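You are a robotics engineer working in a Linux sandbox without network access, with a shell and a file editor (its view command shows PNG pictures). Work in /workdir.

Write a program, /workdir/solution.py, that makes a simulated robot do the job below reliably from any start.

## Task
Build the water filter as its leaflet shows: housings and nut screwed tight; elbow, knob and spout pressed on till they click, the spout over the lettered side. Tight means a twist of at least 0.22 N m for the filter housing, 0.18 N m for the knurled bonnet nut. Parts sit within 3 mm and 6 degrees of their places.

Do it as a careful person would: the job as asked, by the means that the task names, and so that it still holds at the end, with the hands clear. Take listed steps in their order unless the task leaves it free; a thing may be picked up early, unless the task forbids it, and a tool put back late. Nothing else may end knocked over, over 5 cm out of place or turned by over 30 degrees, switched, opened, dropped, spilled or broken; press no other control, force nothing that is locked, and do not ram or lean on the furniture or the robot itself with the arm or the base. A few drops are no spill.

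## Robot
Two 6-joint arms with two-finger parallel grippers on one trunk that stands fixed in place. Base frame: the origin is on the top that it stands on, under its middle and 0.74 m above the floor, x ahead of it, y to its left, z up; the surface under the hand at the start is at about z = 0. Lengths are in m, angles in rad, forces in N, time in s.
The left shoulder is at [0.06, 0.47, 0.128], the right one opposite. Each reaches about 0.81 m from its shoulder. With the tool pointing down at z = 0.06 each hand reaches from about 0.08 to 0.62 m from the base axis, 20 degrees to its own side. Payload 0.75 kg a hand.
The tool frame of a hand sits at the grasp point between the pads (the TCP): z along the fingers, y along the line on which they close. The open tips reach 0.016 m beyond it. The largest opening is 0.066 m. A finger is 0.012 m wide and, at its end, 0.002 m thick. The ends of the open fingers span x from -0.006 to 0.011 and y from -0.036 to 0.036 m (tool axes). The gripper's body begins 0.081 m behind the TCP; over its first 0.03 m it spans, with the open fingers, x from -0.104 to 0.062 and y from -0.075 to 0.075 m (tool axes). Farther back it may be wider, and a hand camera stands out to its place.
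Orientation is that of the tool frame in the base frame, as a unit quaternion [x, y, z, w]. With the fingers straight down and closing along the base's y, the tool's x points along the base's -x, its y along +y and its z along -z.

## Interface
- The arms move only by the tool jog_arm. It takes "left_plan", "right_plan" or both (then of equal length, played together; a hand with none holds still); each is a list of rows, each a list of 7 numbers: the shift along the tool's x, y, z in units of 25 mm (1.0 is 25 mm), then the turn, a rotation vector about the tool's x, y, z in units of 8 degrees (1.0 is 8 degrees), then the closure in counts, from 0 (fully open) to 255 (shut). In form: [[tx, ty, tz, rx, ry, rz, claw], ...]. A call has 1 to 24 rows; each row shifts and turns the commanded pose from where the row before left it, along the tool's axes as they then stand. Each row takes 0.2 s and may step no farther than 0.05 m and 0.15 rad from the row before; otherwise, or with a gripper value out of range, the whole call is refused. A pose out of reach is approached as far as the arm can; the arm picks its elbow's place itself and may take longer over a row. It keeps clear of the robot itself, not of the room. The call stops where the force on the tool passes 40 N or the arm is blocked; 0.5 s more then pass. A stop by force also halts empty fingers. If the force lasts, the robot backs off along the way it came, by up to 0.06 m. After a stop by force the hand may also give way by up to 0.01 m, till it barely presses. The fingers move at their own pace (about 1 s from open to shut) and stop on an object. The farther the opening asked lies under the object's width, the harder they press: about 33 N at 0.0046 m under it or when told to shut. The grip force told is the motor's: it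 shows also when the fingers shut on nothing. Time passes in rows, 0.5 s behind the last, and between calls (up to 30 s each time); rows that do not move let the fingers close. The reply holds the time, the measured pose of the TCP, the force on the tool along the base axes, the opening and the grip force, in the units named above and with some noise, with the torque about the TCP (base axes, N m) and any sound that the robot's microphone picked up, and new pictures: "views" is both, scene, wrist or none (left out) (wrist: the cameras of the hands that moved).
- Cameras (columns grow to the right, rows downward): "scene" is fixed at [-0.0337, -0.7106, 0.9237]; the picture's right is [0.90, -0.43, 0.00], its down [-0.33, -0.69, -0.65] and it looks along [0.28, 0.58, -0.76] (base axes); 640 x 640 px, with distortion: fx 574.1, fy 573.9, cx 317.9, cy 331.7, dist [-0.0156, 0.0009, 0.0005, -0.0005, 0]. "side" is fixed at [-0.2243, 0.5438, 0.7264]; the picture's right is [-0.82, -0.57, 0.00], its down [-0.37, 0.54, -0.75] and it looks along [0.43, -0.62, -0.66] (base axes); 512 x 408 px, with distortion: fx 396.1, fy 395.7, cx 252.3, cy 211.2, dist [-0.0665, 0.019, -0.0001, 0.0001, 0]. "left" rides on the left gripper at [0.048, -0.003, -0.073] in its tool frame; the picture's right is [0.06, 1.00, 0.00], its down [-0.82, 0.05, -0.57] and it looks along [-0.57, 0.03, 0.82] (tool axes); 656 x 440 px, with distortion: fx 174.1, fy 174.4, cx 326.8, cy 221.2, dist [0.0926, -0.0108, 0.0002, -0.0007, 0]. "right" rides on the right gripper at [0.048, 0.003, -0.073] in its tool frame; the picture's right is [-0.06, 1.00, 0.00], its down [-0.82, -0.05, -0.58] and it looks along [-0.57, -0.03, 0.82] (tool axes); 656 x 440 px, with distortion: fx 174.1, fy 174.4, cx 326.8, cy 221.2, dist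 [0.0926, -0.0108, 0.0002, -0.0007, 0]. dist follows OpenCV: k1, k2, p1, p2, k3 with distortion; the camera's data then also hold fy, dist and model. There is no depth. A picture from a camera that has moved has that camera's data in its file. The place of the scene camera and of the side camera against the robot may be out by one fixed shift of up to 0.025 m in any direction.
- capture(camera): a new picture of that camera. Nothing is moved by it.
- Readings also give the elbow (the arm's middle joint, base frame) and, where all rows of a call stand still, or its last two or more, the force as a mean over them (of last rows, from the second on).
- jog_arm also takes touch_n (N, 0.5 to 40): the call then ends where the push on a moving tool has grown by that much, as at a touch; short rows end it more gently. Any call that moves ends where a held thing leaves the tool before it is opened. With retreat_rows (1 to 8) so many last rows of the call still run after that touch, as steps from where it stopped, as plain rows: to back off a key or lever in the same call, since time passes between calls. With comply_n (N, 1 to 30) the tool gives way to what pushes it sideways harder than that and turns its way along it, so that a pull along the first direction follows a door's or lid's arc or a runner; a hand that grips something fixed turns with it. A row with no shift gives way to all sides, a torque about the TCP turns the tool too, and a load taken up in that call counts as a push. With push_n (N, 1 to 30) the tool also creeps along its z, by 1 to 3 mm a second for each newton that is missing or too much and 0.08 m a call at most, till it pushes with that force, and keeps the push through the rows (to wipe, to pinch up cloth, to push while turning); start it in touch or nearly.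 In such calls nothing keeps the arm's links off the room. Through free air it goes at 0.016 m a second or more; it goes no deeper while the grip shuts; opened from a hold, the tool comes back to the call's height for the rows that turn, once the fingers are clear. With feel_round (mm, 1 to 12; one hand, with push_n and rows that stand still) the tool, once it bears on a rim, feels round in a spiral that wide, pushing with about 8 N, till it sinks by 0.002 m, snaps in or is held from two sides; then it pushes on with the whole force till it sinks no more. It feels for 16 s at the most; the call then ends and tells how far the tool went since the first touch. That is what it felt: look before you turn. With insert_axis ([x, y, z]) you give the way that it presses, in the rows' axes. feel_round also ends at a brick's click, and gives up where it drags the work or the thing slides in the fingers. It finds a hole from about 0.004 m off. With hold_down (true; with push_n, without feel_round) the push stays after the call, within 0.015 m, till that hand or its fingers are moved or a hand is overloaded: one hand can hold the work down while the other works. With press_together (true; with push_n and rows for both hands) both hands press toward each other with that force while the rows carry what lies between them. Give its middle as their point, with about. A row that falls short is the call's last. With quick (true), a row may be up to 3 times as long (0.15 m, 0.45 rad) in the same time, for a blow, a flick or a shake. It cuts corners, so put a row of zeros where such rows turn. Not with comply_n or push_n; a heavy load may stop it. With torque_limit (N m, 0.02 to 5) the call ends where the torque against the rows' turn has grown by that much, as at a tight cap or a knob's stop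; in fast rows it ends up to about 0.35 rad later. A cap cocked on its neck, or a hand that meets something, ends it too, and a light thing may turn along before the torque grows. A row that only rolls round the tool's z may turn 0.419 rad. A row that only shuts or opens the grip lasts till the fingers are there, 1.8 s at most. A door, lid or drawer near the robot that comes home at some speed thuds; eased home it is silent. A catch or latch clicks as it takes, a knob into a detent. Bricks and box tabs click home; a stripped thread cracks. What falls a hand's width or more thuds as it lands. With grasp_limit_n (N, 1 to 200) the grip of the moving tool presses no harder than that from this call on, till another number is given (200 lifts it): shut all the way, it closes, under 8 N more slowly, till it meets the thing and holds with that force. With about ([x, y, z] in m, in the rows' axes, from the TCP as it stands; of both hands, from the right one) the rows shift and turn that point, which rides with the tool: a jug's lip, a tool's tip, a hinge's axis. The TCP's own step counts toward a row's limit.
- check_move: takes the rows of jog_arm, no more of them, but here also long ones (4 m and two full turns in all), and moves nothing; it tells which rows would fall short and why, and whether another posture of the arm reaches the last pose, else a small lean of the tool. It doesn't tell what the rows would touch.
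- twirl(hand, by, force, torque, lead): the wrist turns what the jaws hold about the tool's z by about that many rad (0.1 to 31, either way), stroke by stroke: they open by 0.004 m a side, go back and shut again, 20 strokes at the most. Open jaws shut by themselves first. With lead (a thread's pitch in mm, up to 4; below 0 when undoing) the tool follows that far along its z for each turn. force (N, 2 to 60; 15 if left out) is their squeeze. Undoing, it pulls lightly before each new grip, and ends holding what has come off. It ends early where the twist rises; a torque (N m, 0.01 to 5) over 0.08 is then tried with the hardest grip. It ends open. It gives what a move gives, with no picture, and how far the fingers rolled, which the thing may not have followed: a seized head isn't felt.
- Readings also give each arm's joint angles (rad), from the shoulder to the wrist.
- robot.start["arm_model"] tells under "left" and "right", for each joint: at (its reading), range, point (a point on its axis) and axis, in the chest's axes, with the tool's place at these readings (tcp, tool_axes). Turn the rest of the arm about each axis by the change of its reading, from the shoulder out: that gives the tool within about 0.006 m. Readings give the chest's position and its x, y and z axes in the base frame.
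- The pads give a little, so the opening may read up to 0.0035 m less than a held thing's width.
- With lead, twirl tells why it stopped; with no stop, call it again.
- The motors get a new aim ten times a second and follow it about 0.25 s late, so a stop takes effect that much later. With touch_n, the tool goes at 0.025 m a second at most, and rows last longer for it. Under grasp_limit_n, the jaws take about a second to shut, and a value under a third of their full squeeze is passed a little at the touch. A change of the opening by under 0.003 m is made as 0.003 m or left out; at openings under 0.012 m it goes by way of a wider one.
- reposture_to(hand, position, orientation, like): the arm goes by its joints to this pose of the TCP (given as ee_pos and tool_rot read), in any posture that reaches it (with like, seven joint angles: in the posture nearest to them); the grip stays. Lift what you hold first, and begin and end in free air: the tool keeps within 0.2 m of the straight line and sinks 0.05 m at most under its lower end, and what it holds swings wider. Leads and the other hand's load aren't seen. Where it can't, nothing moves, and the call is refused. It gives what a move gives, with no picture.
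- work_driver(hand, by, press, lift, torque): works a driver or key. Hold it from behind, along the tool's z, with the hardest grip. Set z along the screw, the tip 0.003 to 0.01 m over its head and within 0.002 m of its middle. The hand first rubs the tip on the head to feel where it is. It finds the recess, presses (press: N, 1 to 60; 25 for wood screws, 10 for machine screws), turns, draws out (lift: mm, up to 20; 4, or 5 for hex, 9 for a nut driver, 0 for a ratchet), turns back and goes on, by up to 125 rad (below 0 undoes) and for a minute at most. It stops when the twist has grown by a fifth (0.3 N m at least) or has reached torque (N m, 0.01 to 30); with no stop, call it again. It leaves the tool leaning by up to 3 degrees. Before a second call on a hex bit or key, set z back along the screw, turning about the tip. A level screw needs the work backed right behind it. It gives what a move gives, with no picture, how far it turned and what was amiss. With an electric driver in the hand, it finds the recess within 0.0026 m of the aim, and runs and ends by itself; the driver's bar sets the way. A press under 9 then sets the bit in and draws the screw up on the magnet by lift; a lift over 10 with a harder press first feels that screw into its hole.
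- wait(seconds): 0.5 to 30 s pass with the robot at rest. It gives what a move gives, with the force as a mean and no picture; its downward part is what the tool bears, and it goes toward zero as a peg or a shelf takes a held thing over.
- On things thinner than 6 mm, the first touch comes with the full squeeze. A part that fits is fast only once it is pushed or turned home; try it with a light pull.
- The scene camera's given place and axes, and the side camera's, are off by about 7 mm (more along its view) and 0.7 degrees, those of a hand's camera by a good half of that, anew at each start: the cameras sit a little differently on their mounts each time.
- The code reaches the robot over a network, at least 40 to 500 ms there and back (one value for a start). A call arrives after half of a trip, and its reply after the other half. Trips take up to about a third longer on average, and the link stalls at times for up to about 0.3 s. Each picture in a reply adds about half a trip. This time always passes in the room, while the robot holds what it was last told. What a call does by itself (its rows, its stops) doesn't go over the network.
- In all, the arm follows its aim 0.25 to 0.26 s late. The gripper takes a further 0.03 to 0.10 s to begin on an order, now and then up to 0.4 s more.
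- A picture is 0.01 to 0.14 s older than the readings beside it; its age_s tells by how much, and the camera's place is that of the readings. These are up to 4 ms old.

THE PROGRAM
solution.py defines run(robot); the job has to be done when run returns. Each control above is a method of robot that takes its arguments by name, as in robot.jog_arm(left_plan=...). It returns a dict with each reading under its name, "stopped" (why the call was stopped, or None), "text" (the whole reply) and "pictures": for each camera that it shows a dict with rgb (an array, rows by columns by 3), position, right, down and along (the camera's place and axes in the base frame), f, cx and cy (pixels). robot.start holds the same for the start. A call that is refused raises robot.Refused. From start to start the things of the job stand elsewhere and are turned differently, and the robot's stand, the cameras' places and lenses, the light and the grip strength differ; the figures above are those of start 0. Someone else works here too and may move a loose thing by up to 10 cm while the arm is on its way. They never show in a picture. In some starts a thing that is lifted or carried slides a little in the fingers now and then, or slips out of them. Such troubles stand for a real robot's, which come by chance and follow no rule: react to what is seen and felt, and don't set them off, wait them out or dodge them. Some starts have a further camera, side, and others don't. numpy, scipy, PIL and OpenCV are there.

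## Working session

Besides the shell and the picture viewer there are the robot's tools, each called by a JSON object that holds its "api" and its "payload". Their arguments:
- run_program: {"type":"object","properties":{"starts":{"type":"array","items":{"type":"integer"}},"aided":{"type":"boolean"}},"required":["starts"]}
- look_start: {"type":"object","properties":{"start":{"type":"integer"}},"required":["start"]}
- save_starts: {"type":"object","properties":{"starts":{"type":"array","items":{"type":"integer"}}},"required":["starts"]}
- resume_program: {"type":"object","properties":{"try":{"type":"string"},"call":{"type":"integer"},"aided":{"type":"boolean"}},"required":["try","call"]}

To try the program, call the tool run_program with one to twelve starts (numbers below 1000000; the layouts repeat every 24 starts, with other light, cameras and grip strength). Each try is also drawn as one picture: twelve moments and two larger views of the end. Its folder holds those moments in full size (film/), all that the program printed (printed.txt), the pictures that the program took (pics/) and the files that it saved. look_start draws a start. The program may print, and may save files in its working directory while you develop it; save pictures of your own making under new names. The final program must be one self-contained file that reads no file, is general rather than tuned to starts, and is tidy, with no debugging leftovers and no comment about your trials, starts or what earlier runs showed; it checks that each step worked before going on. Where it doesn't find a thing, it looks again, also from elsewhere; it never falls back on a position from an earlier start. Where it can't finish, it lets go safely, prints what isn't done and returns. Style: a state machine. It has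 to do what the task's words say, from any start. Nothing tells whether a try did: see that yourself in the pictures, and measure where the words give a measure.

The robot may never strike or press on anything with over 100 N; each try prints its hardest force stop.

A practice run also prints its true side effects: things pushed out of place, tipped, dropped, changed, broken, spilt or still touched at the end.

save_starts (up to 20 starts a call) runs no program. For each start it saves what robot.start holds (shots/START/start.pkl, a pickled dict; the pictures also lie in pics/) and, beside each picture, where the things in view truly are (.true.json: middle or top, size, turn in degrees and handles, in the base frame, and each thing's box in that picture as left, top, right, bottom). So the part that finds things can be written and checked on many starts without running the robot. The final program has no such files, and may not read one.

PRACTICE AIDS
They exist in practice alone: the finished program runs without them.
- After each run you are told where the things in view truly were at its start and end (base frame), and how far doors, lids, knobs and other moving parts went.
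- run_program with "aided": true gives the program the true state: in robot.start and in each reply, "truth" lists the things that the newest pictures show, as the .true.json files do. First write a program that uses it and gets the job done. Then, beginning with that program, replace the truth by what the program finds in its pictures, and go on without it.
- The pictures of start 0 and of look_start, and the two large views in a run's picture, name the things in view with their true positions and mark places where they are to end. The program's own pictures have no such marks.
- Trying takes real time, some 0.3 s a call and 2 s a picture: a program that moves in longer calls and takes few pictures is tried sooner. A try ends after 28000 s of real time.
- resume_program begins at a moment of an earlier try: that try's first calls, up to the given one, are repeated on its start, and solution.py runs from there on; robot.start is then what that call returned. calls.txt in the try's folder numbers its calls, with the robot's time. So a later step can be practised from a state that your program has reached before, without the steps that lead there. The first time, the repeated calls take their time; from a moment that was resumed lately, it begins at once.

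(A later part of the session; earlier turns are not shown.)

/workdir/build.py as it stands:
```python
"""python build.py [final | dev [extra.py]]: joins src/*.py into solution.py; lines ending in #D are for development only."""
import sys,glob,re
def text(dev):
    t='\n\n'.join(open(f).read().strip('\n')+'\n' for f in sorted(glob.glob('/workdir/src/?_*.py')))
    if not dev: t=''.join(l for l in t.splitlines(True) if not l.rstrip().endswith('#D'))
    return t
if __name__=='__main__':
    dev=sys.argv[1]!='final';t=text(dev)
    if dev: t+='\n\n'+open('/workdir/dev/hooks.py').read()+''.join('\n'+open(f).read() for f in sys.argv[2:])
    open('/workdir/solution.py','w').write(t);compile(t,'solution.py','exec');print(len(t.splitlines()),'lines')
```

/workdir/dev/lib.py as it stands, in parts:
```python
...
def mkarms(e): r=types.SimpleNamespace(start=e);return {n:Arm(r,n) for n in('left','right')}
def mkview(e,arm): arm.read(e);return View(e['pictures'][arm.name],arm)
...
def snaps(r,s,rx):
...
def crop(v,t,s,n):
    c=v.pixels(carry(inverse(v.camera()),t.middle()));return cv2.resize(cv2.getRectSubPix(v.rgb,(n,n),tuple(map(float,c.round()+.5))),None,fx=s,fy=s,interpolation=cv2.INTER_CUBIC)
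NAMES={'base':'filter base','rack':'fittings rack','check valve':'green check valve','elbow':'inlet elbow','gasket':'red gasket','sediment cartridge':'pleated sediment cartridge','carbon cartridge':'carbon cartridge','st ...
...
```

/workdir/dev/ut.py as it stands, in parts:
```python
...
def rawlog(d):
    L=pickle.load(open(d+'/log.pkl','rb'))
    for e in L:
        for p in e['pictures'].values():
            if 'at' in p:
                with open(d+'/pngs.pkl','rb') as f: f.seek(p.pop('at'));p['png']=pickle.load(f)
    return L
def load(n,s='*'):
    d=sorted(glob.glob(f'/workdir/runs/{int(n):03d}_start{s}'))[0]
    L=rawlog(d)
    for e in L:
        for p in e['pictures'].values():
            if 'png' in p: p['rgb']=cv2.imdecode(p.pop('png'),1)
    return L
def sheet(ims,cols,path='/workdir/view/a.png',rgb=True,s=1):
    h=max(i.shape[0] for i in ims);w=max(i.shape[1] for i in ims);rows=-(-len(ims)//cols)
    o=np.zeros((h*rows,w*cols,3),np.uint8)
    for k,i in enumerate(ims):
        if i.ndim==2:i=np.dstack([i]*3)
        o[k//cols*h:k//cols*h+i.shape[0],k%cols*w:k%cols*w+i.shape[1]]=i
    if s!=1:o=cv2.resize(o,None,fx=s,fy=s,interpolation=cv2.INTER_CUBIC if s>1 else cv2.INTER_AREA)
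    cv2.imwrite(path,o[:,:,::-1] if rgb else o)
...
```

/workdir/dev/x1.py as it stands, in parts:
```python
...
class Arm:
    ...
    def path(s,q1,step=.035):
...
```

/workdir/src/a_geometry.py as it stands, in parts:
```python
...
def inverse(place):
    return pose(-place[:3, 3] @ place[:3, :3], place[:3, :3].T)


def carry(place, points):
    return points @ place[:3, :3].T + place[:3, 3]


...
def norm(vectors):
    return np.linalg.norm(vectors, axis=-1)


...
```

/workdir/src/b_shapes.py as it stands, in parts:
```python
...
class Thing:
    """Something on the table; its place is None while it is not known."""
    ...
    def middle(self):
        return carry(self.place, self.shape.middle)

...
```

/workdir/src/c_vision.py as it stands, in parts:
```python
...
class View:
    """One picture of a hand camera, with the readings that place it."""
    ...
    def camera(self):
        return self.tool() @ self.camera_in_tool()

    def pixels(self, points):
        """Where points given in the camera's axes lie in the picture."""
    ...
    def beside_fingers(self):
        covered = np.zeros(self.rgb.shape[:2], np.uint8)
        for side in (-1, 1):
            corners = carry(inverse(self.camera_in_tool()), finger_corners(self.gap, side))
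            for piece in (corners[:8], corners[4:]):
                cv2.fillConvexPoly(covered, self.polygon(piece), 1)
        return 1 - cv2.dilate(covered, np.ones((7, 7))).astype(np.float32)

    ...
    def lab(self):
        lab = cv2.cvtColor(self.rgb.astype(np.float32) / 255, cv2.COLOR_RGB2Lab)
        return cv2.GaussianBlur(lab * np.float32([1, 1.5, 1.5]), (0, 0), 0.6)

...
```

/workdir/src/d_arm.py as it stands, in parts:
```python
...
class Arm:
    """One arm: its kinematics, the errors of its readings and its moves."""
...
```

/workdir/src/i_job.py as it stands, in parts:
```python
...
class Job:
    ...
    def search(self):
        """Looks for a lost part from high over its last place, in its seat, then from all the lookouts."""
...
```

```bash
cd /workdir && sed -n 421,800p src/i_job.py; cat dev/hooks.py; du -sh runs/050*; ls -la runs/050_start117
```

```text
        """Grips, turns by stages till the twist reaches the limit and lets go; gives the greatest twist."""
        arm, grip, most = self.arm, self.step.grip(), 0
        self.creep(PINCH, carry(self.part.place @ grip.tool(stages[0][0], lean), PINCH))
        arm.set_opening(0)
        arm.send([], rest=1, grasp_limit_n=squeeze)
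        if not grip.fills(arm.gap):
            raise Trouble("the fingers did not close on it")
        for spins in stages:
            most = max(most, self.twist(spins, lean))
            if most > limit:
                break
        self.let_go()
        return most

    # ---- states

    def look_around(self):
        """Calibrates the arms and finds the things."""
        self.views += self.room.tour()
        self.place_base(calibrate(self.arms, self.views))
        note("errors", *[np.round(arm.errors / MM, 1) for arm in self.arms], to_twist(self.base.place))  #D
        survey(self.room, self.views)
        self.lost = {part: None for _, part in self.todo if part.place is None}
        self.views, self.mishaps = [], 0
        return self.choose

    def choose(self):
        """Decides what comes next for the first step that is not done."""
        if not self.todo or self.mishaps >= PATIENCE:
            return self.finish
        if self.base.place is None:
            return self.look_around
        self.step, self.part = step, part = self.todo[0]
        if part.place is None:
            self.lose(part)
        if self.lost:
            return self.review if self.mishaps and self.setbacks < 4 and self.bare_cartridges() else self.search
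        *aside, height = (inverse(self.target(0, 0)) @ part.place)[:3, 3] / MM
        pressed = (step.press or step.clicks) and self.mishaps < 3
        highest = step.entry + 3 if step.torque else step.caught + 1 if pressed else step.seat + 3
        if part in self.tried and norm(aside) < 4 and tilt(part.place) < 10 * DEG and height < highest:
            self.place_in_base(self.target(max(height, step.seat)))
            return self.fasten
        return self.choose_grip if part.shape.round else self.scrutinise

    def review(self):
        """Sees that the bare cartridges are still on; one that is not has its steps taken up again."""
        views = self.room.circle(carry(self.base.place, X * (SEDIMENT + CARBON) / 2 * MM), 0.2, TALLEST)
        self.track_base(*views)
        for part, stopper in self.bare_cartridges():
            score, _ = slide(views, part.shape, [part.place], grid(4 * MM, MM), self.room.around(part))[0]
            note("REVIEW", part.kind, round(score, 2))  #D
            if score < 0.16:
                self.lose(part)
                if stopper in self.tried:    # it will have stayed in the cartridge
                    self.lose(stopper)
                    del self.lost[stopper]
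                    part.shape = Shape(*part.shape.solids, STOPPER_TOP)
                self.todo = [entry for entry in self.steps if entry in self.todo or entry[1] in (part, stopper)]
                self.plan, self.mishaps, self.setbacks = None, 0, self.setbacks + 1
        return self.search if self.mishaps else self.choose

    def search(self):
        """Looks for a lost part from high over its last place, in its seat, then from all the lookouts."""
        part = max(self.lost, key=lambda part: part.shape.radius)
        last = self.lost.pop(part)
        doubt = partial(self.doubt, part, last)
        if last is not None:
            views = self.room.circle(last[:3, 3] * [1, 1, 0], 0.2, TALLEST)
            if self.study(part, guesses(views, part.shape, self.room.around(), doubt) + [last], doubt):
                return self.choose
        if part is self.part and part in self.tried and self.mishaps not in (3, 6):
            part.place, score, _ = self.measure(True)
            del self.fitted[part]
            if score > (0.13 if self.step.hidden else 0.3):
                return self.choose
            part.place = None
        views = self.room.tour()
        self.track_base(*best_views(views, self.base.middle(), []))
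        if not self.study(part, guesses(views, part.shape, self.room.around(), doubt), doubt) and part is self.part:
            raise Trouble("it is nowhere to be seen")
        return self.choose

    def scrutinise(self):
        """Measures from close by how the part stands or lies."""
        last = self.part.place
        if not self.study(self.part, [last]):
            self.part.place = last
            raise Trouble("it is not where it was")
        return self.choose_grip

    def choose_grip(self):
        """Picks the arm and the grip; a part that cannot go straight to its seat is first put elsewhere."""
        grips, peg, standing = GRIPS[self.step.kind], self.part.shape.peg, tilt(self.part.place) < 15 * DEG
        if standing and self.adopt(self.seatings(self.takes(grips[:1], LEANS)), AWKWARD / 2):
            return self.approach
        takes = list(self.takes(grips if standing or peg else grips[1:] or grips, ALL_LEANS))
        direct = [take for take in takes if peg or take.grip is grips[0]]
        if self.adopt(self.seatings(direct), AWKWARD) or self.adopt(self.set_downs(takes), 1.5 * AWKWARD):
            return self.approach
        raise Trouble("no hand can take it where it is")

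    def approach(self):
        """Comes down round the part, measuring it on the way."""
        arm, part, grip, hold = self.arm, self.part, self.plan.grip, self.plan.hold()
        rises = max(self.headroom(part.place @ hold) + 0.02, 0.035) + np.arange(5) * 0.01
        free = self.room.clearance(arm, [arm.nearest(arm.above(part.place @ hold, up)) for up in rises],
                                   (grip.width + 26) * MM, [part])
        rise, others = rises[np.argmax(free > 0.012)], self.room.around(part)
        slack = (5, 5, 0.4, 0.1, 0.1, 0.1) if part.shape.round and tilt(part.place) < DEG else (5, 5, 0.4, 0.5, 0.5, 3)
        view = self.hover(arm.above(part.place @ hold, rise), grip.width + 26)
        _, start = slide([view], part.shape, [part.place], grid(12 * MM, MM), others)[0]
        place, _ = fit([view], part.shape, part.place, slack, others, start=start)
        note("part moved", np.round(to_twist(inverse(part.place) @ place) / MM, 1), likeness([view], part.shape, place, others=others))  #D
        part.place = place
        snap(self, view, "hover")  #D
        if likeness([view], part.shape, place, others=others)[0] < 0.22:
            raise Trouble("it is not where it was")
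        if not self.mishaps:
            self.watch(view)
        arm.set_opening((grip.width + (9 if part.kind == "gasket" else 16)) * MM)
        arm.move(arm.above(part.place @ hold, rise - 0.01))
        arm.follow([arm.nearest(arm.above(part.place @ hold, up)) for up in np.arange(8 * MM, rise - 0.012, 8 * MM)[::-1]])
        self.creep(Z * FINGERTIP, carry(part.place @ hold, Z * FINGERTIP))
        view = arm.look()
        part.place, _ = fit([view], part.shape, place, slack, others)
        note("part moved", np.round(to_twist(inverse(place) @ part.place) / MM, 1), likeness([view], part.shape, part.place, others=others)); snap(self, view, "at")  #D
        if likeness([view], part.shape, part.place, others=others)[0] < 0.12:
            raise Trouble("it is not between the fingers")
        if self.creep(Z * FINGERTIP, carry(part.place @ hold, Z * FINGERTIP)) > 5 * MM:
            raise Trouble("the hand does not get there")
        return self.grasp

    def grasp(self):
        """Shuts the fingers, notes how the part sits in them and lifts it."""
        arm, part = self.arm, self.part
        arm.set_opening(0)
        view = arm.send([], rest=2, look=True, grasp_limit_n=self.step.squeeze)
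        note("gap", arm.gap)  #D
        if not self.plan.grip.fills(arm.gap):
            raise Trouble("the fingers did not close on it")
        self.held = inverse(arm.tool()) @ part.place
        note("pinch", np.round(carry(self.held @ self.plan.hold(), PINCH) / MM, 1), "gap", arm.gap)  #D
        self.held[1, 3] -= carry(self.held @ self.plan.hold(), PINCH)[1]
        if part.kind == "gasket":
            turns = [Y * a + Z * b for a in range(-15, 16, 5) for b in range(-12, 13, 3)]
            self.held = self.swung(view, part.shape, turns, grid(2 * MM, MM, X, Z), (3, 0.4, 3, 2, 8, 6))[2]
        part.place = arm.tool() @ self.held
        self.sketch = sketch(view, part.shape, part.place)
        snap(self, view, "shut")  #D
        if part in self.fitted and self.plan.rest is None:
            return self.push_home
        self.fitted.pop(part, None)
        self.lift()
        return self.bring if self.plan.rest is None else self.set_down

    def set_down(self):
        """Puts the held part on a free spot of the table."""
        arm, rest, hull = self.arm, self.plan.rest, self.part.shape.hull
        view = self.carry_to(raised(rest, 0.025))
        if self.sketch and self.plan.grip.fills(view.gap):
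            self.check_hold(view)
        snap(self, view, "down")  #D
        arm.move(raised(rest, 9 * MM) @ inverse(self.held), 4 * MM)
        self.sink(carry(self.held, hull[carry(rest, hull)[:, 2].argmin()]), -6, 2)
        self.part.place = arm.tool() @ self.held
        self.let_go()
        self.withdraw()
        self.mishaps += 1
        self.lose(self.part)
        return self.choose

    def regard(self):
        """Sees over a bare spot how a part that has slipped sits in the fingers, and feels its length on the table."""
        arm, part = self.arm, self.part
        spots = [pose(spot, self.target(0)[:3, :3] @ turn(Z * angle * DEG))
                 for spot in self.room.free_spots(part, part.middle(), arm.shoulder) for angle in range(0, 360, 45)]

        def handiest(held):
            return ranked((-self.room.effort(arm, spot @ inverse(held), 0.06, arm.gap, part), spot) for spot in spots)[0]

        view = self.carry_to(raised(handiest(self.held)[1], 0.05))
        turns, shifts = np.outer(range(-48, 49, 3), Y), grid(21 * MM, 1.5 * MM, X, Z)
        _, merit, held = self.swung(view, part.shape, turns, shifts, (6, 0.4, 12, 2, 40, 4))
        ease, spot = handiest(held)
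        if merit < 0.2 or ease < -AWKWARD:
            self.plan = next(self.set_downs([self.plan]))
            return self.set_down
        self.held, foot = held, held[:3, 3]
        self.carry_to(raised(spot, 0.025))
        arm.move(raised(spot, 0.012) @ inverse(held), 4 * MM)
        error = self.sink(foot, -12, 2) * MM    # it lies along the camera's line of sight
        self.held = pose((EYE - foot) * error / (arm.tool()[2, :3] @ (foot - EYE))) @ held
        self.sketch = sketch(view, part.shape, view.tool() @ self.held)
        part.place = view.tool() @ self.held; snap(self, view, "regard")  #D
        self.lift()
        return self.bring

    def bring(self):
        """Carries the part over its seat and measures both once more."""
        arm, step = self.arm, self.step
        self.tried.add(self.part)
        view = self.carry_to(self.target(step.clear + 22))
        self.check_hold(view)
        self.track_base(view)
        snap(self, view, "over")  #D
        self.offset = np.zeros(3)
        if step.kind == "stopper":    # the cartridge under it has play on its spigot
            host = self.stack()[-1]
            seen = fit([view], host.shape, host.place, (1.5, 1.5, 0.3, 0.3, 0.3, 0.1), self.room.around(host))[0]
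            self.offset = carry(seen - host.place, Z * 0.085) * [1, 1, 0]
            note("host", self.offset / MM)  #D
        arm.move(self.target(step.clear + 11) @ inverse(self.held), 4 * MM)
        if step.clear > step.entry:
            self.creep(self.held[:3, 3], self.target(step.clear + 2)[:3, 3])
            arm.move(self.target(min(step.entry + 11, step.clear)) @ inverse(self.held))
        view = arm.look()
        self.check_hold(view)
        self.track_base(view)
        snap(self, view, "near")  #D
        return self.insert

    def insert(self):
        """Feels the part into the mouth of its seat and pushes it down."""
        step, foot = self.step, self.held[:3, 3]
        centre = line = self.target(step.entry + 2)[:3, 3] + self.offset
        self.creep(foot, centre)
        while self.sink(foot, step.caught - 0.6, 2, line) > step.caught and not self.clicked():
            self.peck(foot, centre)
            line = None
        self.check_give()
        off = carry(self.arm.tool(), foot) - centre
        if norm(off[:2]) > 3 * MM:    # it has tipped: the mouth holds its foot while the hand rights it
            self.arm.nudge(foot, unit(off[:2]) * 2 * MM - off[:2], [0], push=1)
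        if self.part.shape.round:
            self.sink(foot, step.lowest or step.seat - 6, step.force)
        else:    # it cannot be turned once it has clicked, so it is left loose till its direction has been seen
            self.rock(step.seat + 4.5)
            self.check_give()
        note("  end", np.round(self.height(foot), 1), self.arm.force, self.arm.torque)  #D
        if norm((carry(self.arm.tool(), foot) - centre)[:2]) > 8 * MM:
            raise Trouble("it has slid off its seat")
        return self.release

    def push_home(self):
        """Turns the part that stands loose in its seat to point the right way, then pushes it till it clicks."""
        self.held = inverse(self.arm.tool()) @ self.base.place @ self.fitted.pop(self.part)
        angle, centre = self.askew(), self.target(0)[:3, 3]
        self.arm.follow([self.arm.nearest(about(centre, turn(Z * -angle * share)) @ self.arm.tool())
                         for share in np.linspace(0, 1, int(abs(angle) / 0.1) + 2)[1:]], push=0.1)
        if abs(angle) < 15 * DEG:
            self.rock(self.step.seat - 6)
        self.mishaps += not self.clicked()
        return self.release

    def release(self):
        self.place_in_base(self.target(max(self.height(self.held[:3, 3]), self.step.seat)))
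        self.let_go()
        self.withdraw()
        view = self.arm.look()
        self.track_base(view)
        snap(self, view, "free")  #D
        return self.fasten

    def fasten(self):
        """Decides what the part in its seat still needs."""
        if self.step.torque:
            return self.screw
        if self.clicked():
            return self.inspect
        return self.sight if not self.part.shape.round else self.press if self.step.press else self.inspect

    def sight(self):
        """Measures which way the part points while it stands loose in its seat."""
        if self.mishaps >= PATIENCE:
            return self.finish
        place, score, _ = self.measure(True)
        if score < 0.22:
            raise Trouble("it is not seen in its seat")
        self.place_in_base(place)
        straight = abs(heading(self.fitted[self.part])) < 3 * DEG
        return self.press if straight and self.step.press and self.mishaps % 3 == 2 else self.choose_grip

    def press(self):
        """Presses the part home, from a second side if once is not enough."""
        step, turns, height = self.step, [], np.inf
        while len(turns) < 2 and not self.clicked() and (step.clicks or height > step.seat + 2):
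            reached, yaw = self.press_once(turns)
            turns, height = turns + [yaw], min(height, reached)
        if not self.clicked() and (step.clicks or abs(height - step.seat) > 4):
            raise Trouble("it does not go home")
        return self.inspect

    def screw(self):
        """Runs the part down its thread with a light grip, then tightens it degree by degree."""
        step, part, grip = self.step, self.part, self.step.grip()
        self.place_in_base(self.target((self.fitted[part][2, 3] / MM + step.seat) / 2))    # half way down its thread
        arm, lean, spins = self.sweep()
        note("SWEEP", arm.name, lean / DEG, len(spins))  #D
        self.use(arm)
        holds, twist = [grip.tool(spin, lean) for spin in spins], 0
        self.track_base(self.hover(raised(part.place @ holds[0], 0.03), grip.width + 12))
        arm.move(raised(part.place @ holds[0], 6 * MM))
        for _ in range(int(5 * 2 * np.pi / np.ptp(spins)) + 2):
            if twist < SNUG:
                twist = self.stroke(np.array_split(spins[1:], len(spins) // 7 + 1), lean, 20, SNUG)
            else:
                twist = self.stroke(spins[0] - np.arange(1, 11)[:, None] * DEG, lean, 200, step.torque + 0.2)
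                if twist > step.torque + 0.08:
                    arm.move(raised(arm.tool(), 0.04))
                    return self.inspect
            reached = np.argmin([norm(to_twist(inverse(part.place @ hold) @ arm.tool())) for hold in holds])
            back = [arm.nearest(raised(part.place @ hold, 4 * MM)) for hold in holds[reached::-1]]
            self.track_base(arm.follow(back, rest=1, look=True))
        raise Trouble("it does not get tight")

    def inspect(self):
        """Sees that the part is down in its seat and points the right way."""
        step, part = self.step, self.part
        place, score, seated = self.measure(not part.shape.round or step.hidden or self.mishaps)
        if score < 0.2 and not step.hidden and not self.clicked():
            raise Trouble("it is not seen in its seat")
        sure = score > max(0.25, 1.3 * seated)
        if sure and (place - part.place)[2, 3] > 5 * MM and not step.press and not self.clicked():
            raise Trouble("it is not down in its seat")
        if not part.shape.round and abs(heading(inverse(part.place) @ place)) > 6 * DEG:
            self.flaws.append(f"the {step.kind} does not point the right way")
        self.todo.pop(0)
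        self.plan, self.mishaps, self.leads, part.shape = None, 0, [], SHAPES[part.kind]
        for arm in self.arms:
            arm.heard = ""
        return self.choose

    def recover(self):
        """After a mishap: tries again with a part that is still held, else draws back and looks for it."""
        if self.held is not None:
            self.arm.send([], rest=2)
            self.part.place = self.arm.tool() @ self.held
            if self.clicked():
                return self.release
            if self.arm.gap > 2.5 * MM:
                self.lift()
                firm = self.plan.grip.fills(self.arm.gap) and self.plan.rest is None
                if firm and self.mishaps % 4 and self.mishaps < PATIENCE:
                    return self.bring if self.sketch else self.regard
                self.plan = next(self.set_downs([self.plan]))
                return self.set_down
        for self.arm in sorted(self.arms, key=lambda arm: arm is self.arm):
            self.let_go()
            self.arm.rise()
        if self.part:
            self.lose(self.part)
        return self.choose

    def finish(self):
        for arm in sorted(self.arms, key=lambda arm: arm.tool()[2, 3]):
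            self.room.park(arm)

    def abandon(self):
        """The last resort when even drawing back fails."""
        for arm in self.arms:
            arm.set_opening(OPENING)
            arm.send([], rest=1)


def run(robot):
    Job(robot).run()
# ======== development hooks
import resource,pickle,time,traceback,base64,zlib
np.set_printoptions(suppress=True,linewidth=200,precision=3)
LOG=[];SNAPS=[];CHECK={};NF=None;T0=time.time();N0=0
NAMES={'base':'filter base','rack':'fittings rack','check valve':'green check valve','elbow':'inlet elbow','gasket':'red gasket','sediment cartridge':'pleated sediment cartridge','carbon cartridge':'carbon cartridge','stopper':'cartridge stopper','housing':'filter housing','valve core':'brass valve core','bonnet nut':'knurled bonnet nut','knob':'blue tap knob','collar':'spout collar','spout':'gooseneck spout'}
def note(*a): print('[%d]'%(len(LOG)-1+N0),*a,file=NF,flush=True)
def log(tag,r):
    d={k:v for k,v in r.items() if k!='pictures'};d['pictures']={c:dict(p) for c,p in r.get('pictures',{}).items()}
    for p in d['pictures'].values(): p['at']=PF.tell();pickle.dump(cv2.imencode('.png',p.pop('rgb'))[1],PF)
    d['tag']=tag;LOG.append(d)
    extra=[l for l in r['text'].splitlines() if not l.startswith(('t:','left_','right_','chest','left joints','right joints'))] if tag not in('start','check_move') else []
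    if extra: note('SAID',' | '.join(extra)[:300])
class Proxy:
    def __init__(s,robot): s.robot=robot;s.start=robot.start;s.Refused=robot.Refused;log('start',s.start)
    def __getattr__(s,n):
        def f(**k):
            r=getattr(s.robot,n)(**k);log(n,r);LOG[-1]['args']=k;return r
        return f
def truths(kind,last=False):
    out=[]
    for e in LOG[::-1]:
        for t in e.get('truth') or []:
            if t['name']==NAMES[kind] and all(norm(np.subtract(t['centre'],o['centre']))>.02 for o in out): out.append(t)
        if last and e['pictures']: break
    return out
def tplace(kind,t):
    off={'elbow':[7.5,0,0],'spout':[0,20.5,0]}.get(kind,[0,0,0])
    return pose([*t['centre'][:2],t['foot_top_z'][0]])@spun(t['yaw']*DEG)@pose(np.array(off)*MM)
def snap(job,view,tag,part=None):
    part=part or job.part
    SNAPS.append(dict(i=view.index,arm=view.arm.name,errors=view.arm.errors.copy(),balance=view.arm.balance,tag=tag,part=job.room.things.index(part),things=[(t.kind,t.place) for t in job.room.things]))
    b=truths('base');p=truths(part.kind,True)
    if b and p and part.place is not None and tag!='close':
        t=min(p,key=lambda t:norm(t['centre']-part.middle()));B=tplace('base',b[0])
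        note('  TRUE',tag,np.round(carry(inverse(B),np.array(t['centre']))/MM,1),t['foot_top_z'],'yaw',t['yaw']-b[0]['yaw'],'tilt',t['tilt'],'| mine',np.round(carry(inverse(job.base.place),part.middle())/MM,1),round(tilt(part.place)/DEG),'| base',b[0]['centre'][:2],b[0]['yaw'])
_init=View.__init__
def _vi(s,*a): _init(s,*a);s.index=len(LOG)-1
View.__init__=_vi
def freeze(job):
    T=job.room.things
    def enc(v):
        if isinstance(v,Thing): return ('T',T.index(v))
        if isinstance(v,Arm): return ('A',job.arms.index(v))
        if isinstance(v,Step): return ('S',STEPS.index(v))
        if isinstance(v,View): return ('V',None)
        if isinstance(v,Plan): return ('P',enc(vars(v)))
        if isinstance(v,Grip): return ('G',vars(v))
        if isinstance(v,set): return ("E",[enc(x) for x in v])
        if isinstance(v,tuple): return ('U',[enc(x) for x in v])
        if isinstance(v,Shape): return ('W',v.solids[0].skin[:2])
        if isinstance(v,list): return ('L',[enc(x) for x in v if not isinstance(x,View)])
        if isinstance(v,dict): return ('D',[(enc(a),enc(b)) for a,b in v.items()])
        return ('V',copy.deepcopy(v))
    return dict(job={k:enc(v) for k,v in vars(job).items() if k not in('room','robot')},tours=job.room.tours,places=[t.place for t in T],arms=[{k:enc(v) for k,v in vars(a).items() if k!='robot'} for a in job.arms])
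def thaw(job,c):
    if "tried" not in c["job"]: job.tried={p for _,p in job.steps[:len(job.steps)-len(c["job"]["todo"][1])+1]}
    T=job.room.things
    def dec(e):
        k,v=e
        return Plan(**dec(v)) if k=='P' else set(map(dec,v)) if k=="E" else Grip(**v) if k=='G' else tuple(map(dec,v)) if k=='U' else Shape(Wires(*v)) if k=='W' else T[v] if k=='T' else job.arms[v] if k=='A' else STEPS[v] if k=='S' else [dec(x) for x in v] if k=='L' else {dec(a):dec(b) for a,b in v} if k=='D' else v
    for k,v in c['job'].items(): setattr(job,k,dec(v))
    for t,p in zip(T,c['places']): t.place=p
    for a,d in zip(job.arms,c['arms']): vars(a).update({k:dec(v) for k,v in d.items()})
    job.room.tours=c['tours'];return getattr(job,c['state'])
class Halt(BaseException): pass
def halt(job,name): return False
def checkpoint(job,state):
    CHECK[len(LOG)-1+N0]=dict(freeze(job),state=state.__name__);note('==',state.__name__,job.step.kind if job.step else '','t',LOG[-1].get('t'),'real',round(time.time()-T0),'cpu',round(time.process_time()),'MB',resource.getrusage(0).ru_maxrss//1000)
    if halt(job,state.__name__): raise Halt
RESUME=None
def resumed(job):
    global N0
    if RESUME: N0,c=pickle.loads(zlib.decompress(base64.b64decode(RESUME)));return thaw(job,c)
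def main(job): job.run()
def run(robot):
    global NF,PF
    PF=open('pngs.pkl','wb');NF=open('notes.txt','w');job=Job(Proxy(robot))
    try: main(job)
    except Halt: pass
    except Exception: note(traceback.format_exc());print(traceback.format_exc()[-70:])
    finally: PF.close();pickle.dump(LOG,open('log.pkl','wb'));pickle.dump(dict(snaps=SNAPS,check=CHECK),open('snaps.pkl','wb'))
66M	runs/050_start116
86M	runs/050_start117
81M	runs/050_start118
86M	runs/050_start119
131M	runs/050_start120
133M	runs/050_start121
142M	runs/050_start122
166M	runs/050_start123
185M	runs/050_start124
181M	runs/050_start125
total 43864
drwxr-xr-x   4 agent agent     4096 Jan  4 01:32 .
drwxr-xr-x 124 agent agent     4096 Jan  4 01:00 ..
-rw-r--r--   1 agent agent     9835 Jan  1  1970 calls.txt
drwxr-xr-x   2 agent agent     4096 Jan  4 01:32 film
-rw-r--r--   1 agent agent  1329199 Jan  1  1970 film.png
-rw-r--r--   1 agent agent  2102472 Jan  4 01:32 log.pkl
-rw-r--r--   1 agent agent    22560 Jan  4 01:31 notes.txt
drwxr-xr-x   2 agent agent    12288 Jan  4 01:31 pics
-rw-r--r--   1 agent agent 41044470 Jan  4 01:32 pngs.pkl
-rw-r--r--   1 agent agent      279 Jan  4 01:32 printed.txt
-rw-r--r--   1 agent agent   237269 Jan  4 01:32 snaps.pkl
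-rw-r--r--   1 agent agent   121033 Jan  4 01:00 solution.py
```

```bash
cd /workdir && python build.py final && cp -r src bak/src_050 && cat dev/ut.py && for s in 116 117 118 119; do echo "--- $s"; grep -E "DROP|STUDY|TRUTH|TROUBLE|rests|polished|PLAN|gap " runs/050_start$s/notes.txt | grep -v hold | cut -c1-170 | head -60; done
```

```text
2144 lines
import pickle,cv2,numpy as np,glob
np.set_printoptions(suppress=True,precision=3,linewidth=170)
def rawlog(d):
    L=pickle.load(open(d+'/log.pkl','rb'))
    for e in L:
        for p in e['pictures'].values():
            if 'at' in p:
                with open(d+'/pngs.pkl','rb') as f: f.seek(p.pop('at'));p['png']=pickle.load(f)
    return L
def load(n,s='*'):
    d=sorted(glob.glob(f'/workdir/runs/{int(n):03d}_start{s}'))[0]
    L=rawlog(d)
    for e in L:
        for p in e['pictures'].values():
            if 'png' in p: p['rgb']=cv2.imdecode(p.pop('png'),1)
    return L
def sheet(ims,cols,path='/workdir/view/a.png',rgb=True,s=1):
    h=max(i.shape[0] for i in ims);w=max(i.shape[1] for i in ims);rows=-(-len(ims)//cols)
    o=np.zeros((h*rows,w*cols,3),np.uint8)
    for k,i in enumerate(ims):
        if i.ndim==2:i=np.dstack([i]*3)
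        o[k//cols*h:k//cols*h+i.shape[0],k%cols*w:k%cols*w+i.shape[1]]=i
    if s!=1:o=cv2.resize(o,None,fx=s,fy=s,interpolation=cv2.INTER_CUBIC if s>1 else cv2.INTER_AREA)
    cv2.imwrite(path,o[:,:,::-1] if rgb else o)
def lab(im,t):
    im=np.ascontiguousarray(im).copy();cv2.putText(im,str(t),(3,16),0,.5,(0,0,0),3);cv2.putText(im,str(t),(3,16),0,.5,(255,255,0),1);return im
--- 116
[62] PLAN check valve left 3.1 leeway 16.0 tips 5.3 lean 20 yaws 75 -2 rest False
[66] TROUBLE it is not where it was
[100]   rests [(np.float64(0.3), 121), (np.float64(0.54), 180), (np.float64(0.48), 0), (np.float64(0.45), 121)]
[100]   polished 0.49 174
[100]   polished 0.48 176
[100]   polished 0.46 27
[100]   polished 0.46 129
[100] STUDY check valve 0.54 (array([-35., 133.,   3.]), 180)
[100] TRUTH check valve [(array([-35., 130.,   6.]), 0, -109.0)]
[124] TROUBLE no hand can take it where it is
[155]   rests [(np.float64(0.12), 121), (np.float64(0.55), 180), (np.float64(0.49), 0), (np.float64(0.36), 121)]
[155]   polished 0.47 176
[155]   polished 0.46 176
[155]   polished 0.43 4
[155] STUDY check valve 0.55 (array([-35., 133.,   4.]), 180)
[155] TRUTH check valve [(array([-35., 130.,   6.]), 0, -109.0)]
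[179] TROUBLE no hand can take it where it is
[211]   rests [(np.float64(0.11), 121), (np.float64(0.55), 180), (np.float64(0.49), 0), (np.float64(0.36), 121)]
[211]   polished 0.49 176
[211]   polished 0.48 177
[211]   polished 0.45 11
[211] STUDY check valve 0.55 (array([-35., 133.,   4.]), 180)
[211] TRUTH check valve [(array([-35., 130.,   6.]), 0, -109.0)]
[235] TROUBLE no hand can take it where it is
[267]   rests [(np.float64(0.12), 90), (np.float64(0.54), 180), (np.float64(0.48), 0), (np.float64(0.35), 121)]
[267]   polished 0.48 177
[267]   polished 0.49 176
[267]   polished 0.43 5
[267] STUDY check valve 0.54 (array([-35., 133.,   3.]), 180)
[267] TRUTH check valve [(array([-35., 130.,   6.]), 0, -109.0)]
[291] TROUBLE no hand can take it where it is
[325]   rests [(np.float64(0.11), 90), (np.float64(0.55), 180), (np.float64(0.49), 0), (np.float64(0.36), 121)]
[325]   polished 0.49 176
[325]   polished 0.49 175
[325]   polished 0.43 4
[325] STUDY check valve 0.55 (array([-35., 133.,   4.]), 180)
[325] TRUTH check valve [(array([-35., 130.,   6.]), 0, -109.0)]
[349] TROUBLE no hand can take it where it is
[381]   rests [(np.float64(0.1), 90), (np.float64(0.54), 180), (np.float64(0.48), 0), (np.float64(0.36), 121)]
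[381]   polished 0.48 176
[381]   polished 0.48 176
[381]   polished 0.43 4
[381] STUDY check valve 0.54 (array([-35., 133.,   4.]), 180)
[381] TRUTH check valve [(array([-35., 130.,   6.]), 0, -109.0)]
[405] TROUBLE no hand can take it where it is
[437]   rests [(np.float64(0.12), 90), (np.float64(0.54), 180), (np.float64(0.49), 0), (np.float64(0.36), 121)]
[437]   polished 0.49 175
[437]   polished 0.48 175
[437]   polished 0.45 12
[437] STUDY check valve 0.54 (array([-35., 133.,   4.]), 180)
[437] TRUTH check valve [(array([-35., 130.,   6.]), 0, -109.0)]
[461] TROUBLE no hand can take it where it is
[492] STUDY check valve 0.55 (array([-35., 133.,   3.]), 180)
[492] TRUTH check valve [(array([-35., 130.,   6.]), 0, -109.0)]
[516] TROUBLE no hand can take it where it is
--- 117
[62] PLAN check valve left 0.9 leeway 16.0 tips 5.3 lean 0 yaws -90 5 rest False
[70] gap 0.0108
[70] pinch [ 1.7 -0.3 11.8] gap 0.0108
[75] DROP [173. 111.  67.]
[75] TROUBLE dropped for practice
[102] STUDY check valve 0.53 (array([183., -74.,  35.]), 180)
[102] TRUTH check valve [(array([174., -73.,  36.]), 92, 88.0)]
[104] PLAN check valve right 24.2 leeway 16.0 tips 0.5 lean -142 yaws -165 135 rest (array([ 364., -104.,    7.]), 105)
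[114] gap 0.0124
[114] pinch [ 0.6 -1.5 13.3] gap 0.0124
[145] STUDY check valve 0.57 (array([ 364., -104.,    4.]), 180)
[145] TRUTH check valve [(array([ 354., -105.,    6.]), 0, 57.0)]
[147] PLAN check valve right 25.7 leeway 16.0 tips 0.5 lean 150 yaws 45 -90 rest (array([ 360., -106.,    8.]), 113)
[165] gap 0.0108
[165] pinch [ 4.9  6.7 14. ] gap 0.0108
[193]   rests [(np.float64(0.13), 121), (np.float64(0.52), 180), (np.float64(0.47), 0), (np.float64(0.44), 121)]
[193]   polished 0.49 164
[193]   polished 0.49 164
[193]   polished 0.43 15
[193]   polished 0.46 145
[193] STUDY check valve 0.52 (array([ 361., -105.,    5.]), 180)
[193] TRUTH check valve [(array([ 352., -106.,    6.]), 90, -1.0)]
[197] PLAN check valve left 24.2 leeway 16.0 tips 0.5 lean 142 yaws -60 -90 rest (array([120., 154.,   8.]), 105)
[216] gap 0.0132
[216] TROUBLE the fingers did not close on it
[244]   rests [(np.float64(0.14), 121), (np.float64(0.52), 180), (np.float64(0.45), 0), (np.float64(0.41), 121)]
[244]   polished 0.47 176
[244]   polished 0.47 175
[244]   polished 0.43 24
[244]   polished 0.4 135
[244] STUDY check valve 0.52 (array([ 368., -103.,    5.]), 180)
[244] TRUTH check valve [(array([ 359., -105.,    6.]), 90, 180.0)]
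[248] PLAN check valve left 24.8 leeway 16.0 tips 0.5 lean 142 yaws -45 -90 rest (array([120., 154.,   7.]), 105)
[267] gap 0.0132
[267] TROUBLE the fingers did not close on it
[295]   rests [(np.float64(0.12), 121), (np.float64(0.52), 180), (np.float64(0.44), 0), (np.float64(0.42), 121)]
[295]   polished 0.49 165
[295]   polished 0.49 155
[295]   polished 0.42 21
[295] STUDY check valve 0.52 (array([ 364., -108.,    5.]), 180)
[295] TRUTH check valve [(array([ 355., -109.,    6.]), 90, -179.0)]
[297] PLAN check valve right 24.7 leeway 16.0 tips 0.5 lean 142 yaws 135 -90 rest (array([ 360., -106.,    7.]), 105)
[315] gap 0.0132
[315] TROUBLE the fingers did not close on it
[342]   rests [(np.float64(0.13), 121), (np.float64(0.54), 180), (np.float64(0.45), 0), (np.float64(0.42), 121)]
[342]   polished 0.46 175
[342]   polished 0.47 177
[342]   polished 0.42 25
[342]   polished 0.33 108
[342] STUDY check valve 0.54 (array([ 366., -106.,    5.]), 180)
[342] TRUTH check valve [(array([ 356., -107.,    6.]), 90, -180.0)]
[344] PLAN check valve right 25.2 leeway 16.0 tips 0.5 lean 142 yaws 165 -90 rest (array([ 360., -106.,    7.]), 105)
[362] gap 0.0126
[362] TROUBLE the fingers did not close on it
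[388]   rests [(np.float64(0.12), 121), (np.float64(0.49), 180), (np.float64(0.46), 0), (np.float64(0.43), 121)]
[388]   polished 0.46 172
[388]   polished 0.48 171
[388]   polished 0.42 15
[388] STUDY check valve 0.49 (array([ 366., -105.,    5.]), 180)
[388] TRUTH check valve [(array([ 357., -107.,    6.]), 90, 179.0)]
--- 118
[62] PLAN check valve left 3.2 leeway 16.0 tips 5.3 lean 20 yaws 135 3 rest False
[71] gap 0.0105
[71] pinch [ 2.9  0.1 12.6] gap 0.0105
[76] DROP [-21. 112.  54.]
[76] TROUBLE dropped for practice
[106] STUDY check valve 0.6 (array([34., 83.,  5.]), 180)
[106] TRUTH check valve [(array([32., 83.,  6.]), 90, -120.0)]
[112] PLAN check valve right 32.2 leeway 8.0 tips 0.5 lean -150 yaws 0 0 rest (array([334., -20.,   8.]), 105)
[122] gap 0.0129
[122] TROUBLE the fingers did not close on it
[156] STUDY check valve 0.6 (array([34., 85.,  5.]), 180)
[156] TRUTH check valve [(array([32., 85.,  6.]), 90, -120.0)]
[158] PLAN check valve left 30.5 leeway 16.0 tips 0.5 lean -150 yaws 0 0 rest (array([334., -20.,   8.]), 105)
[169] gap 0.0129
[169] TROUBLE the fingers did not close on it
[202] STUDY check valve 0.61 (array([34., 86.,  5.]), 180)
[202] TRUTH check valve [(array([32., 86.,  6.]), 90, -119.0)]
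[204] PLAN check valve left 29.3 leeway 16.0 tips 0.5 lean -150 yaws 0 0 rest (array([334., -20.,   8.]), 105)
[215] gap 0.0133
[215] TROUBLE the fingers did not close on it
[249] STUDY check valve 0.6 (array([34., 86.,  5.]), 180)
[249] TRUTH check valve [(array([31., 86.,  6.]), 90, -119.0)]
[251] PLAN check valve left 30.0 leeway 16.0 tips 0.5 lean -150 yaws 0 0 rest (array([334., -20.,   8.]), 105)
[260] gap 0.0129
[260] TROUBLE the fingers did not close on it
[293] STUDY check valve 0.61 (array([34., 86.,  5.]), 180)
[293] TRUTH check valve [(array([32., 87.,  6.]), 90, -118.0)]
[295] PLAN check valve left 32.6 leeway 16.0 tips 0.5 lean -150 yaws 0 0 rest (array([334., -20.,   8.]), 105)
[305] gap 0.0129
[305] TROUBLE the fingers did not close on it
[339] STUDY check valve 0.62 (array([34., 87.,  5.]), 180)
[339] TRUTH check valve [(array([32., 87.,  6.]), 90, -119.0)]
[343] PLAN check valve left 32.6 leeway 16.0 tips 0.5 lean -150 yaws 0 0 rest (array([334., -20.,   8.]), 105)
[353] gap 0.0129
[353] TROUBLE the fingers did not close on it
[387] STUDY check valve 0.6 (array([34., 87.,  5.]), 180)
[387] TRUTH check valve [(array([32., 87.,  6.]), 90, -118.0)]
[391] PLAN check valve left 35.2 leeway 16.0 tips 0.5 lean -150 yaws 0 0 rest (array([334., -20.,   8.]), 105)
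[401] gap 0.0129
[401] TROUBLE the fingers did not close on it
[436] STUDY check valve 0.61 (array([34., 87.,  5.]), 180)
[436] TRUTH check valve [(array([32., 87.,  6.]), 90, -118.0)]
[442] PLAN check valve right 35.9 leeway 14.0 tips 0.5 lean -150 yaws 0 0 rest (array([334., -20.,   8.]), 105)
[452] gap 0.0129
[452] TROUBLE the fingers did not close on it
--- 119
[62] PLAN check valve left 5.9 leeway 16.0 tips 5.3 lean -30 yaws -120 -64 rest False
[71] gap 0.0104
[71] pinch [ 2.5  0.5 13.2] gap 0.0104
[76] DROP [108.  67.  44.]
[76] TROUBLE dropped for practice
[106] STUDY check valve 0.57 (array([109.,  70.,   4.]), 180)
[106] TRUTH check valve [(array([112.,  71.,   6.]), 0, -77.0)]
[108] PLAN check valve left 25.3 leeway 16.0 tips 0.5 lean 150 yaws 135 90 rest (array([380., -54.,   8.]), 113)
[128] gap 0.0115
[128] pinch [ 2.7 -1.3 15.1] gap 0.0115
[163]   rests [(np.float64(0.11), 121), (np.float64(0.48), 180), (np.float64(0.46), 0), (np.float64(0.4), 121)]
[163]   polished 0.44 169
[163]   polished 0.44 171
[163]   polished 0.38 14
[163] STUDY check valve 0.48 (array([381., -56.,   5.]), 180)
[163] TRUTH check valve [(array([383., -56.,   6.]), 90, 180.0)]
[167] PLAN check valve left 24.1 leeway 16.0 tips 0.5 lean 142 yaws -60 90 rest (array([380., -54.,   8.]), 105)
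[187] gap 0.0132
[187] TROUBLE the fingers did not close on it
[215]   rests [(np.float64(0.12), 121), (np.float64(0.45), 180), (np.float64(0.45), 0), (np.float64(0.4), 121)]
[215]   polished 0.42 164
[215]   polished 0.43 163
[215]   polished 0.38 12
[215] STUDY check valve 0.45 (array([379., -57.,   5.]), 180)
[215] TRUTH check valve [(array([382., -57.,   6.]), 90, -180.0)]
[219] PLAN check valve left 24.0 leeway 16.0 tips 0.5 lean 142 yaws -60 90 rest (array([380., -54.,   8.]), 105)
[239] gap 0.0132
[239] TROUBLE the fingers did not close on it
[267]   rests [(np.float64(0.11), 121), (np.float64(0.47), 180), (np.float64(0.45), 0), (np.float64(0.41), 121)]
[267]   polished 0.44 165
[267]   polished 0.43 164
[267]   polished 0.4 9
[267] STUDY check valve 0.47 (array([379., -57.,   5.]), 180)
[267] TRUTH check valve [(array([382., -57.,   6.]), 90, -180.0)]
[271] PLAN check valve left 24.5 leeway 16.0 tips 0.5 lean 142 yaws -90 90 rest (array([380., -54.,   8.]), 105)
[291] gap 0.0109
[291] pinch [ 3.5 -0.8 13.9] gap 0.0109
[325]   rests [(np.float64(0.11), 121), (np.float64(0.54), 180), (np.float64(0.52), 0), (np.float64(0.37), 121)]
[325]   polished 0.47 176
[325]   polished 0.48 177
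[325]   polished 0.45 1
[325] STUDY check valve 0.54 (array([379., -57.,   4.]), 180)
[325] TRUTH check valve [(array([381., -57.,   6.]), 0, 56.0)]
[329] PLAN check valve left 25.3 leeway 16.0 tips 0.5 lean 150 yaws -75 90 rest (array([380., -54.,   8.]), 113)
[349] gap 0.0109
[349] pinch [ 4.4  9.1 13.7] gap 0.0109
[383]   rests [(np.float64(0.12), 121), (np.float64(0.47), 180), (np.float64(0.46), 0), (np.float64(0.4), 121)]
[383]   polished 0.43 169
[383]   polished 0.43 168
[383]   polished 0.4 7
[383] STUDY check valve 0.47 (array([380., -52.,   5.]), 180)
[383] TRUTH check valve [(array([383., -52.,   6.]), 90, -178.0)]
[385] PLAN check valve right 25.2 leeway 16.0 tips 0.5 lean 142 yaws 0 -90 rest (array([380.,  14.,   8.]), 105)
[405] gap 0.0115
[405] pinch [ 3.6 -4.4 15.5] gap 0.0115
[436]   rests [(np.float64(0.12), 121), (np.float64(0.49), 180), (np.float64(0.42), 0), (np.float64(0.41), 121)]
[436]   polished 0.48 162
[436]   polished 0.48 163
[436]   polished 0.42 20
[436]   polished 0.13 127
```

```bash
cd /workdir && mkdir -p data && cat > dev/mk.py <<'E'
from lib import *
import os
# close-up groups with truth -> data/cu_RUN_START.pkl
for d in sorted(glob.glob('/workdir/runs/%03d_start*'%int(sys.argv[1]))):
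    if not os.path.exists(d+'/pngs.pkl'): print('no pngs',d);continue
    L=rawlog(d);S=pickle.load(open(d+'/snaps.pkl','rb'))['snaps'];A=mkarms(L[0]);groups=[];prev=None
    for n in S:
        if n['tag']!='close': prev=None;continue
        key=(n['part'],n['things'][n['part']][1].tobytes())
        if key!=prev: groups.append([])
        groups[-1].append(n);prev=key
    out=[]
    for g in groups:
        kind,place=g[0]['things'][g[0]['part']];t=Thing(kind,place);views=[];T=[]
        for n in g:
            e=L[n['i']];a=copy.copy(A[n['arm']]);a.errors=n['errors'];a.balance=n['balance'];p=e['pictures'][a.name];p['rgb']=cv2.imdecode(p['png'],1)
            v=mkview(e,a);c=v.pixels(carry(inverse(v.camera()),t.middle())).astype(int);r=int(60+t.shape.radius*2500)
            im=np.zeros_like(v.rgb);sl=np.s_[max(c[1]-r,0):c[1]+r,max(c[0]-r,0):c[0]+r];im[:]=np.median(v.rgb[sl].reshape(-1,3),0);im[sl]=v.rgb[sl]
            dd={k:x for k,x in vars(v).items() if k not in('free','rgb','arm')};dd['arm']={k:x for k,x in vars(a).items() if k!='robot'};dd['png']=cv2.imencode('.png',im)[1];views.append(dd)
            T+=[x for x in e.get('truth') or []];del p['rgb']
        out.append(dict(name='%s %s #%d'%(os.path.basename(d),kind,g[-1]['i']),things=g[0]['things'],part=g[0]['part'],views=views,truth=T))
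    pickle.dump(out,open('/workdir/data/cu_%s.pkl'%os.path.basename(d),'wb'));print(d,len(out))
E
cat >> dev/lib.py <<'E'
def groups(rx):
    import re
    for f in sorted(glob.glob('/workdir/data/cu_*.pkl')):
        for g in pickle.load(open(f,'rb')):
            if not re.search(rx,g['name']): continue
            V=[]
            for d in g['views']:
                v=View.__new__(View);vars(v).update(d);a=Arm.__new__(Arm);vars(a).update(d['arm']);v.arm=a;v.rgb=cv2.imdecode(d['png'],1);v.free=v.beside_fingers();V.append(v)
            T=[Thing(*t) for t in g['things']];p=T[g['part']]
            tr=[t for t in g['truth'] if t['name']==NAMES[p.kind]]
            tr=min(tr,key=lambda t:norm(t['centre']-p.middle())) if tr else None
            yield types.SimpleNamespace(name=g['name'],views=V,part=p,others=[t for t in T if t is not p and t.place is not None],truth=tr,all=g['truth'])
E
cd dev && export OMP_NUM_THREADS=1 OPENBLAS_NUM_THREADS=1 && python mk.py 50 && python mk.py 48 && ls -la ../data && python -c "
from lib import *
for g in groups('050.*valve #(102|145|193)'): print(g.name,g.truth)
"
```

```text
/workdir/runs/050_start116 8
/workdir/runs/050_start117 8
/workdir/runs/050_start118 8
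/workdir/runs/050_start119 8
/workdir/runs/050_start120 20
/workdir/runs/050_start121 22
/workdir/runs/050_start122 22
/workdir/runs/050_start123 23
/workdir/runs/050_start124 26
/workdir/runs/050_start125 43
/workdir/runs/048_start116 13
/workdir/runs/048_start117 9
/workdir/runs/048_start118 6
/workdir/runs/048_start119 4
/workdir/runs/048_start120 8
/workdir/runs/048_start121 19
/workdir/runs/048_start122 8
/workdir/runs/048_start123 8
/workdir/runs/048_start124 8
/workdir/runs/048_start125 8
total 92928
drwxr-xr-x  2 agent agent     4096 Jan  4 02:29 .
drwxr-xr-x 11 agent agent     4096 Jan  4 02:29 ..
-rw-r--r--  1 agent agent  4274719 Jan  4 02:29 cu_048_start116.pkl
-rw-r--r--  1 agent agent  3886683 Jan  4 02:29 cu_048_start117.pkl
-rw-r--r--  1 agent agent   547428 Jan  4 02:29 cu_048_start118.pkl
-rw-r--r--  1 agent agent   173122 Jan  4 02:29 cu_048_start119.pkl
-rw-r--r--  1 agent agent  3612189 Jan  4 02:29 cu_048_start120.pkl
-rw-r--r--  1 agent agent 11551844 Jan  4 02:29 cu_048_start121.pkl
-rw-r--r--  1 agent agent  3413203 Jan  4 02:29 cu_048_start122.pkl
-rw-r--r--  1 agent agent  3726132 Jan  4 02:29 cu_048_start123.pkl
-rw-r--r--  1 agent agent  3992327 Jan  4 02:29 cu_048_start124.pkl
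-rw-r--r--  1 agent agent  3934035 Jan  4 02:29 cu_048_start125.pkl
-rw-r--r--  1 agent agent  1144088 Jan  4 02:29 cu_050_start116.pkl
-rw-r--r--  1 agent agent  1054405 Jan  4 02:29 cu_050_start117.pkl
-rw-r--r--  1 agent agent  1077437 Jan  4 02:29 cu_050_start118.pkl
-rw-r--r--  1 agent agent  1049936 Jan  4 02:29 cu_050_start119.pkl
-rw-r--r--  1 agent agent  5037795 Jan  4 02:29 cu_050_start120.pkl
-rw-r--r--  1 agent agent 16502592 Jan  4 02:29 cu_050_start121.pkl
-rw-r--r--  1 agent agent  4739196 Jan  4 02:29 cu_050_start122.pkl
-rw-r--r--  1 agent agent  5432764 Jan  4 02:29 cu_050_start123.pkl
-rw-r--r--  1 agent agent  7819149 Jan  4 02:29 cu_050_start124.pkl
-rw-r--r--  1 agent agent 12144146 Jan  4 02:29 cu_050_start125.pkl
050_start117 check valve #102 {'name': 'green check valve', 'centre': [0.174, -0.073, 0.036], 'size': [0.012, 0.012, 0.012], 'yaw': 88.0, 'tilt': 92, 'foot_top_z': [0.029, 0.043]}
050_start117 check valve #145 {'name': 'green check valve', 'centre': [0.354, -0.105, 0.006], 'size': [0.012, 0.012, 0.012], 'yaw': 57.0, 'tilt': 0, 'foot_top_z': [0.0, 0.012]}
050_start117 check valve #193 {'name': 'green check valve', 'centre': [0.352, -0.106, 0.006], 'size': [0.012, 0.012, 0.012], 'yaw': -1.0, 'tilt': 90, 'foot_top_z': [-0.001, 0.013]}
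```

```bash
cd /workdir/dev && export OMP_NUM_THREADS=1 OPENBLAS_NUM_THREADS=1 && cat > _t.py <<'E'
from lib import *
ims=[]
for g in groups(sys.argv[1]):
    row=[lab(crop(v,g.part,int(sys.argv[2]),int(sys.argv[3])),g.name[9:12]+g.name[g.name.index('#'):]+' t%s'%(g.truth and g.truth['tilt'])) for v in g.views]
    ims+=row+[row[0]*0]*(3-len(row))
sheet(ims,6)
E
python _t.py '050.*(116.*#100|117.*#(102|145|193|244)|118.*#106|119.*#(106|163|325|383))' 5 48
```

```text
(no output)
```

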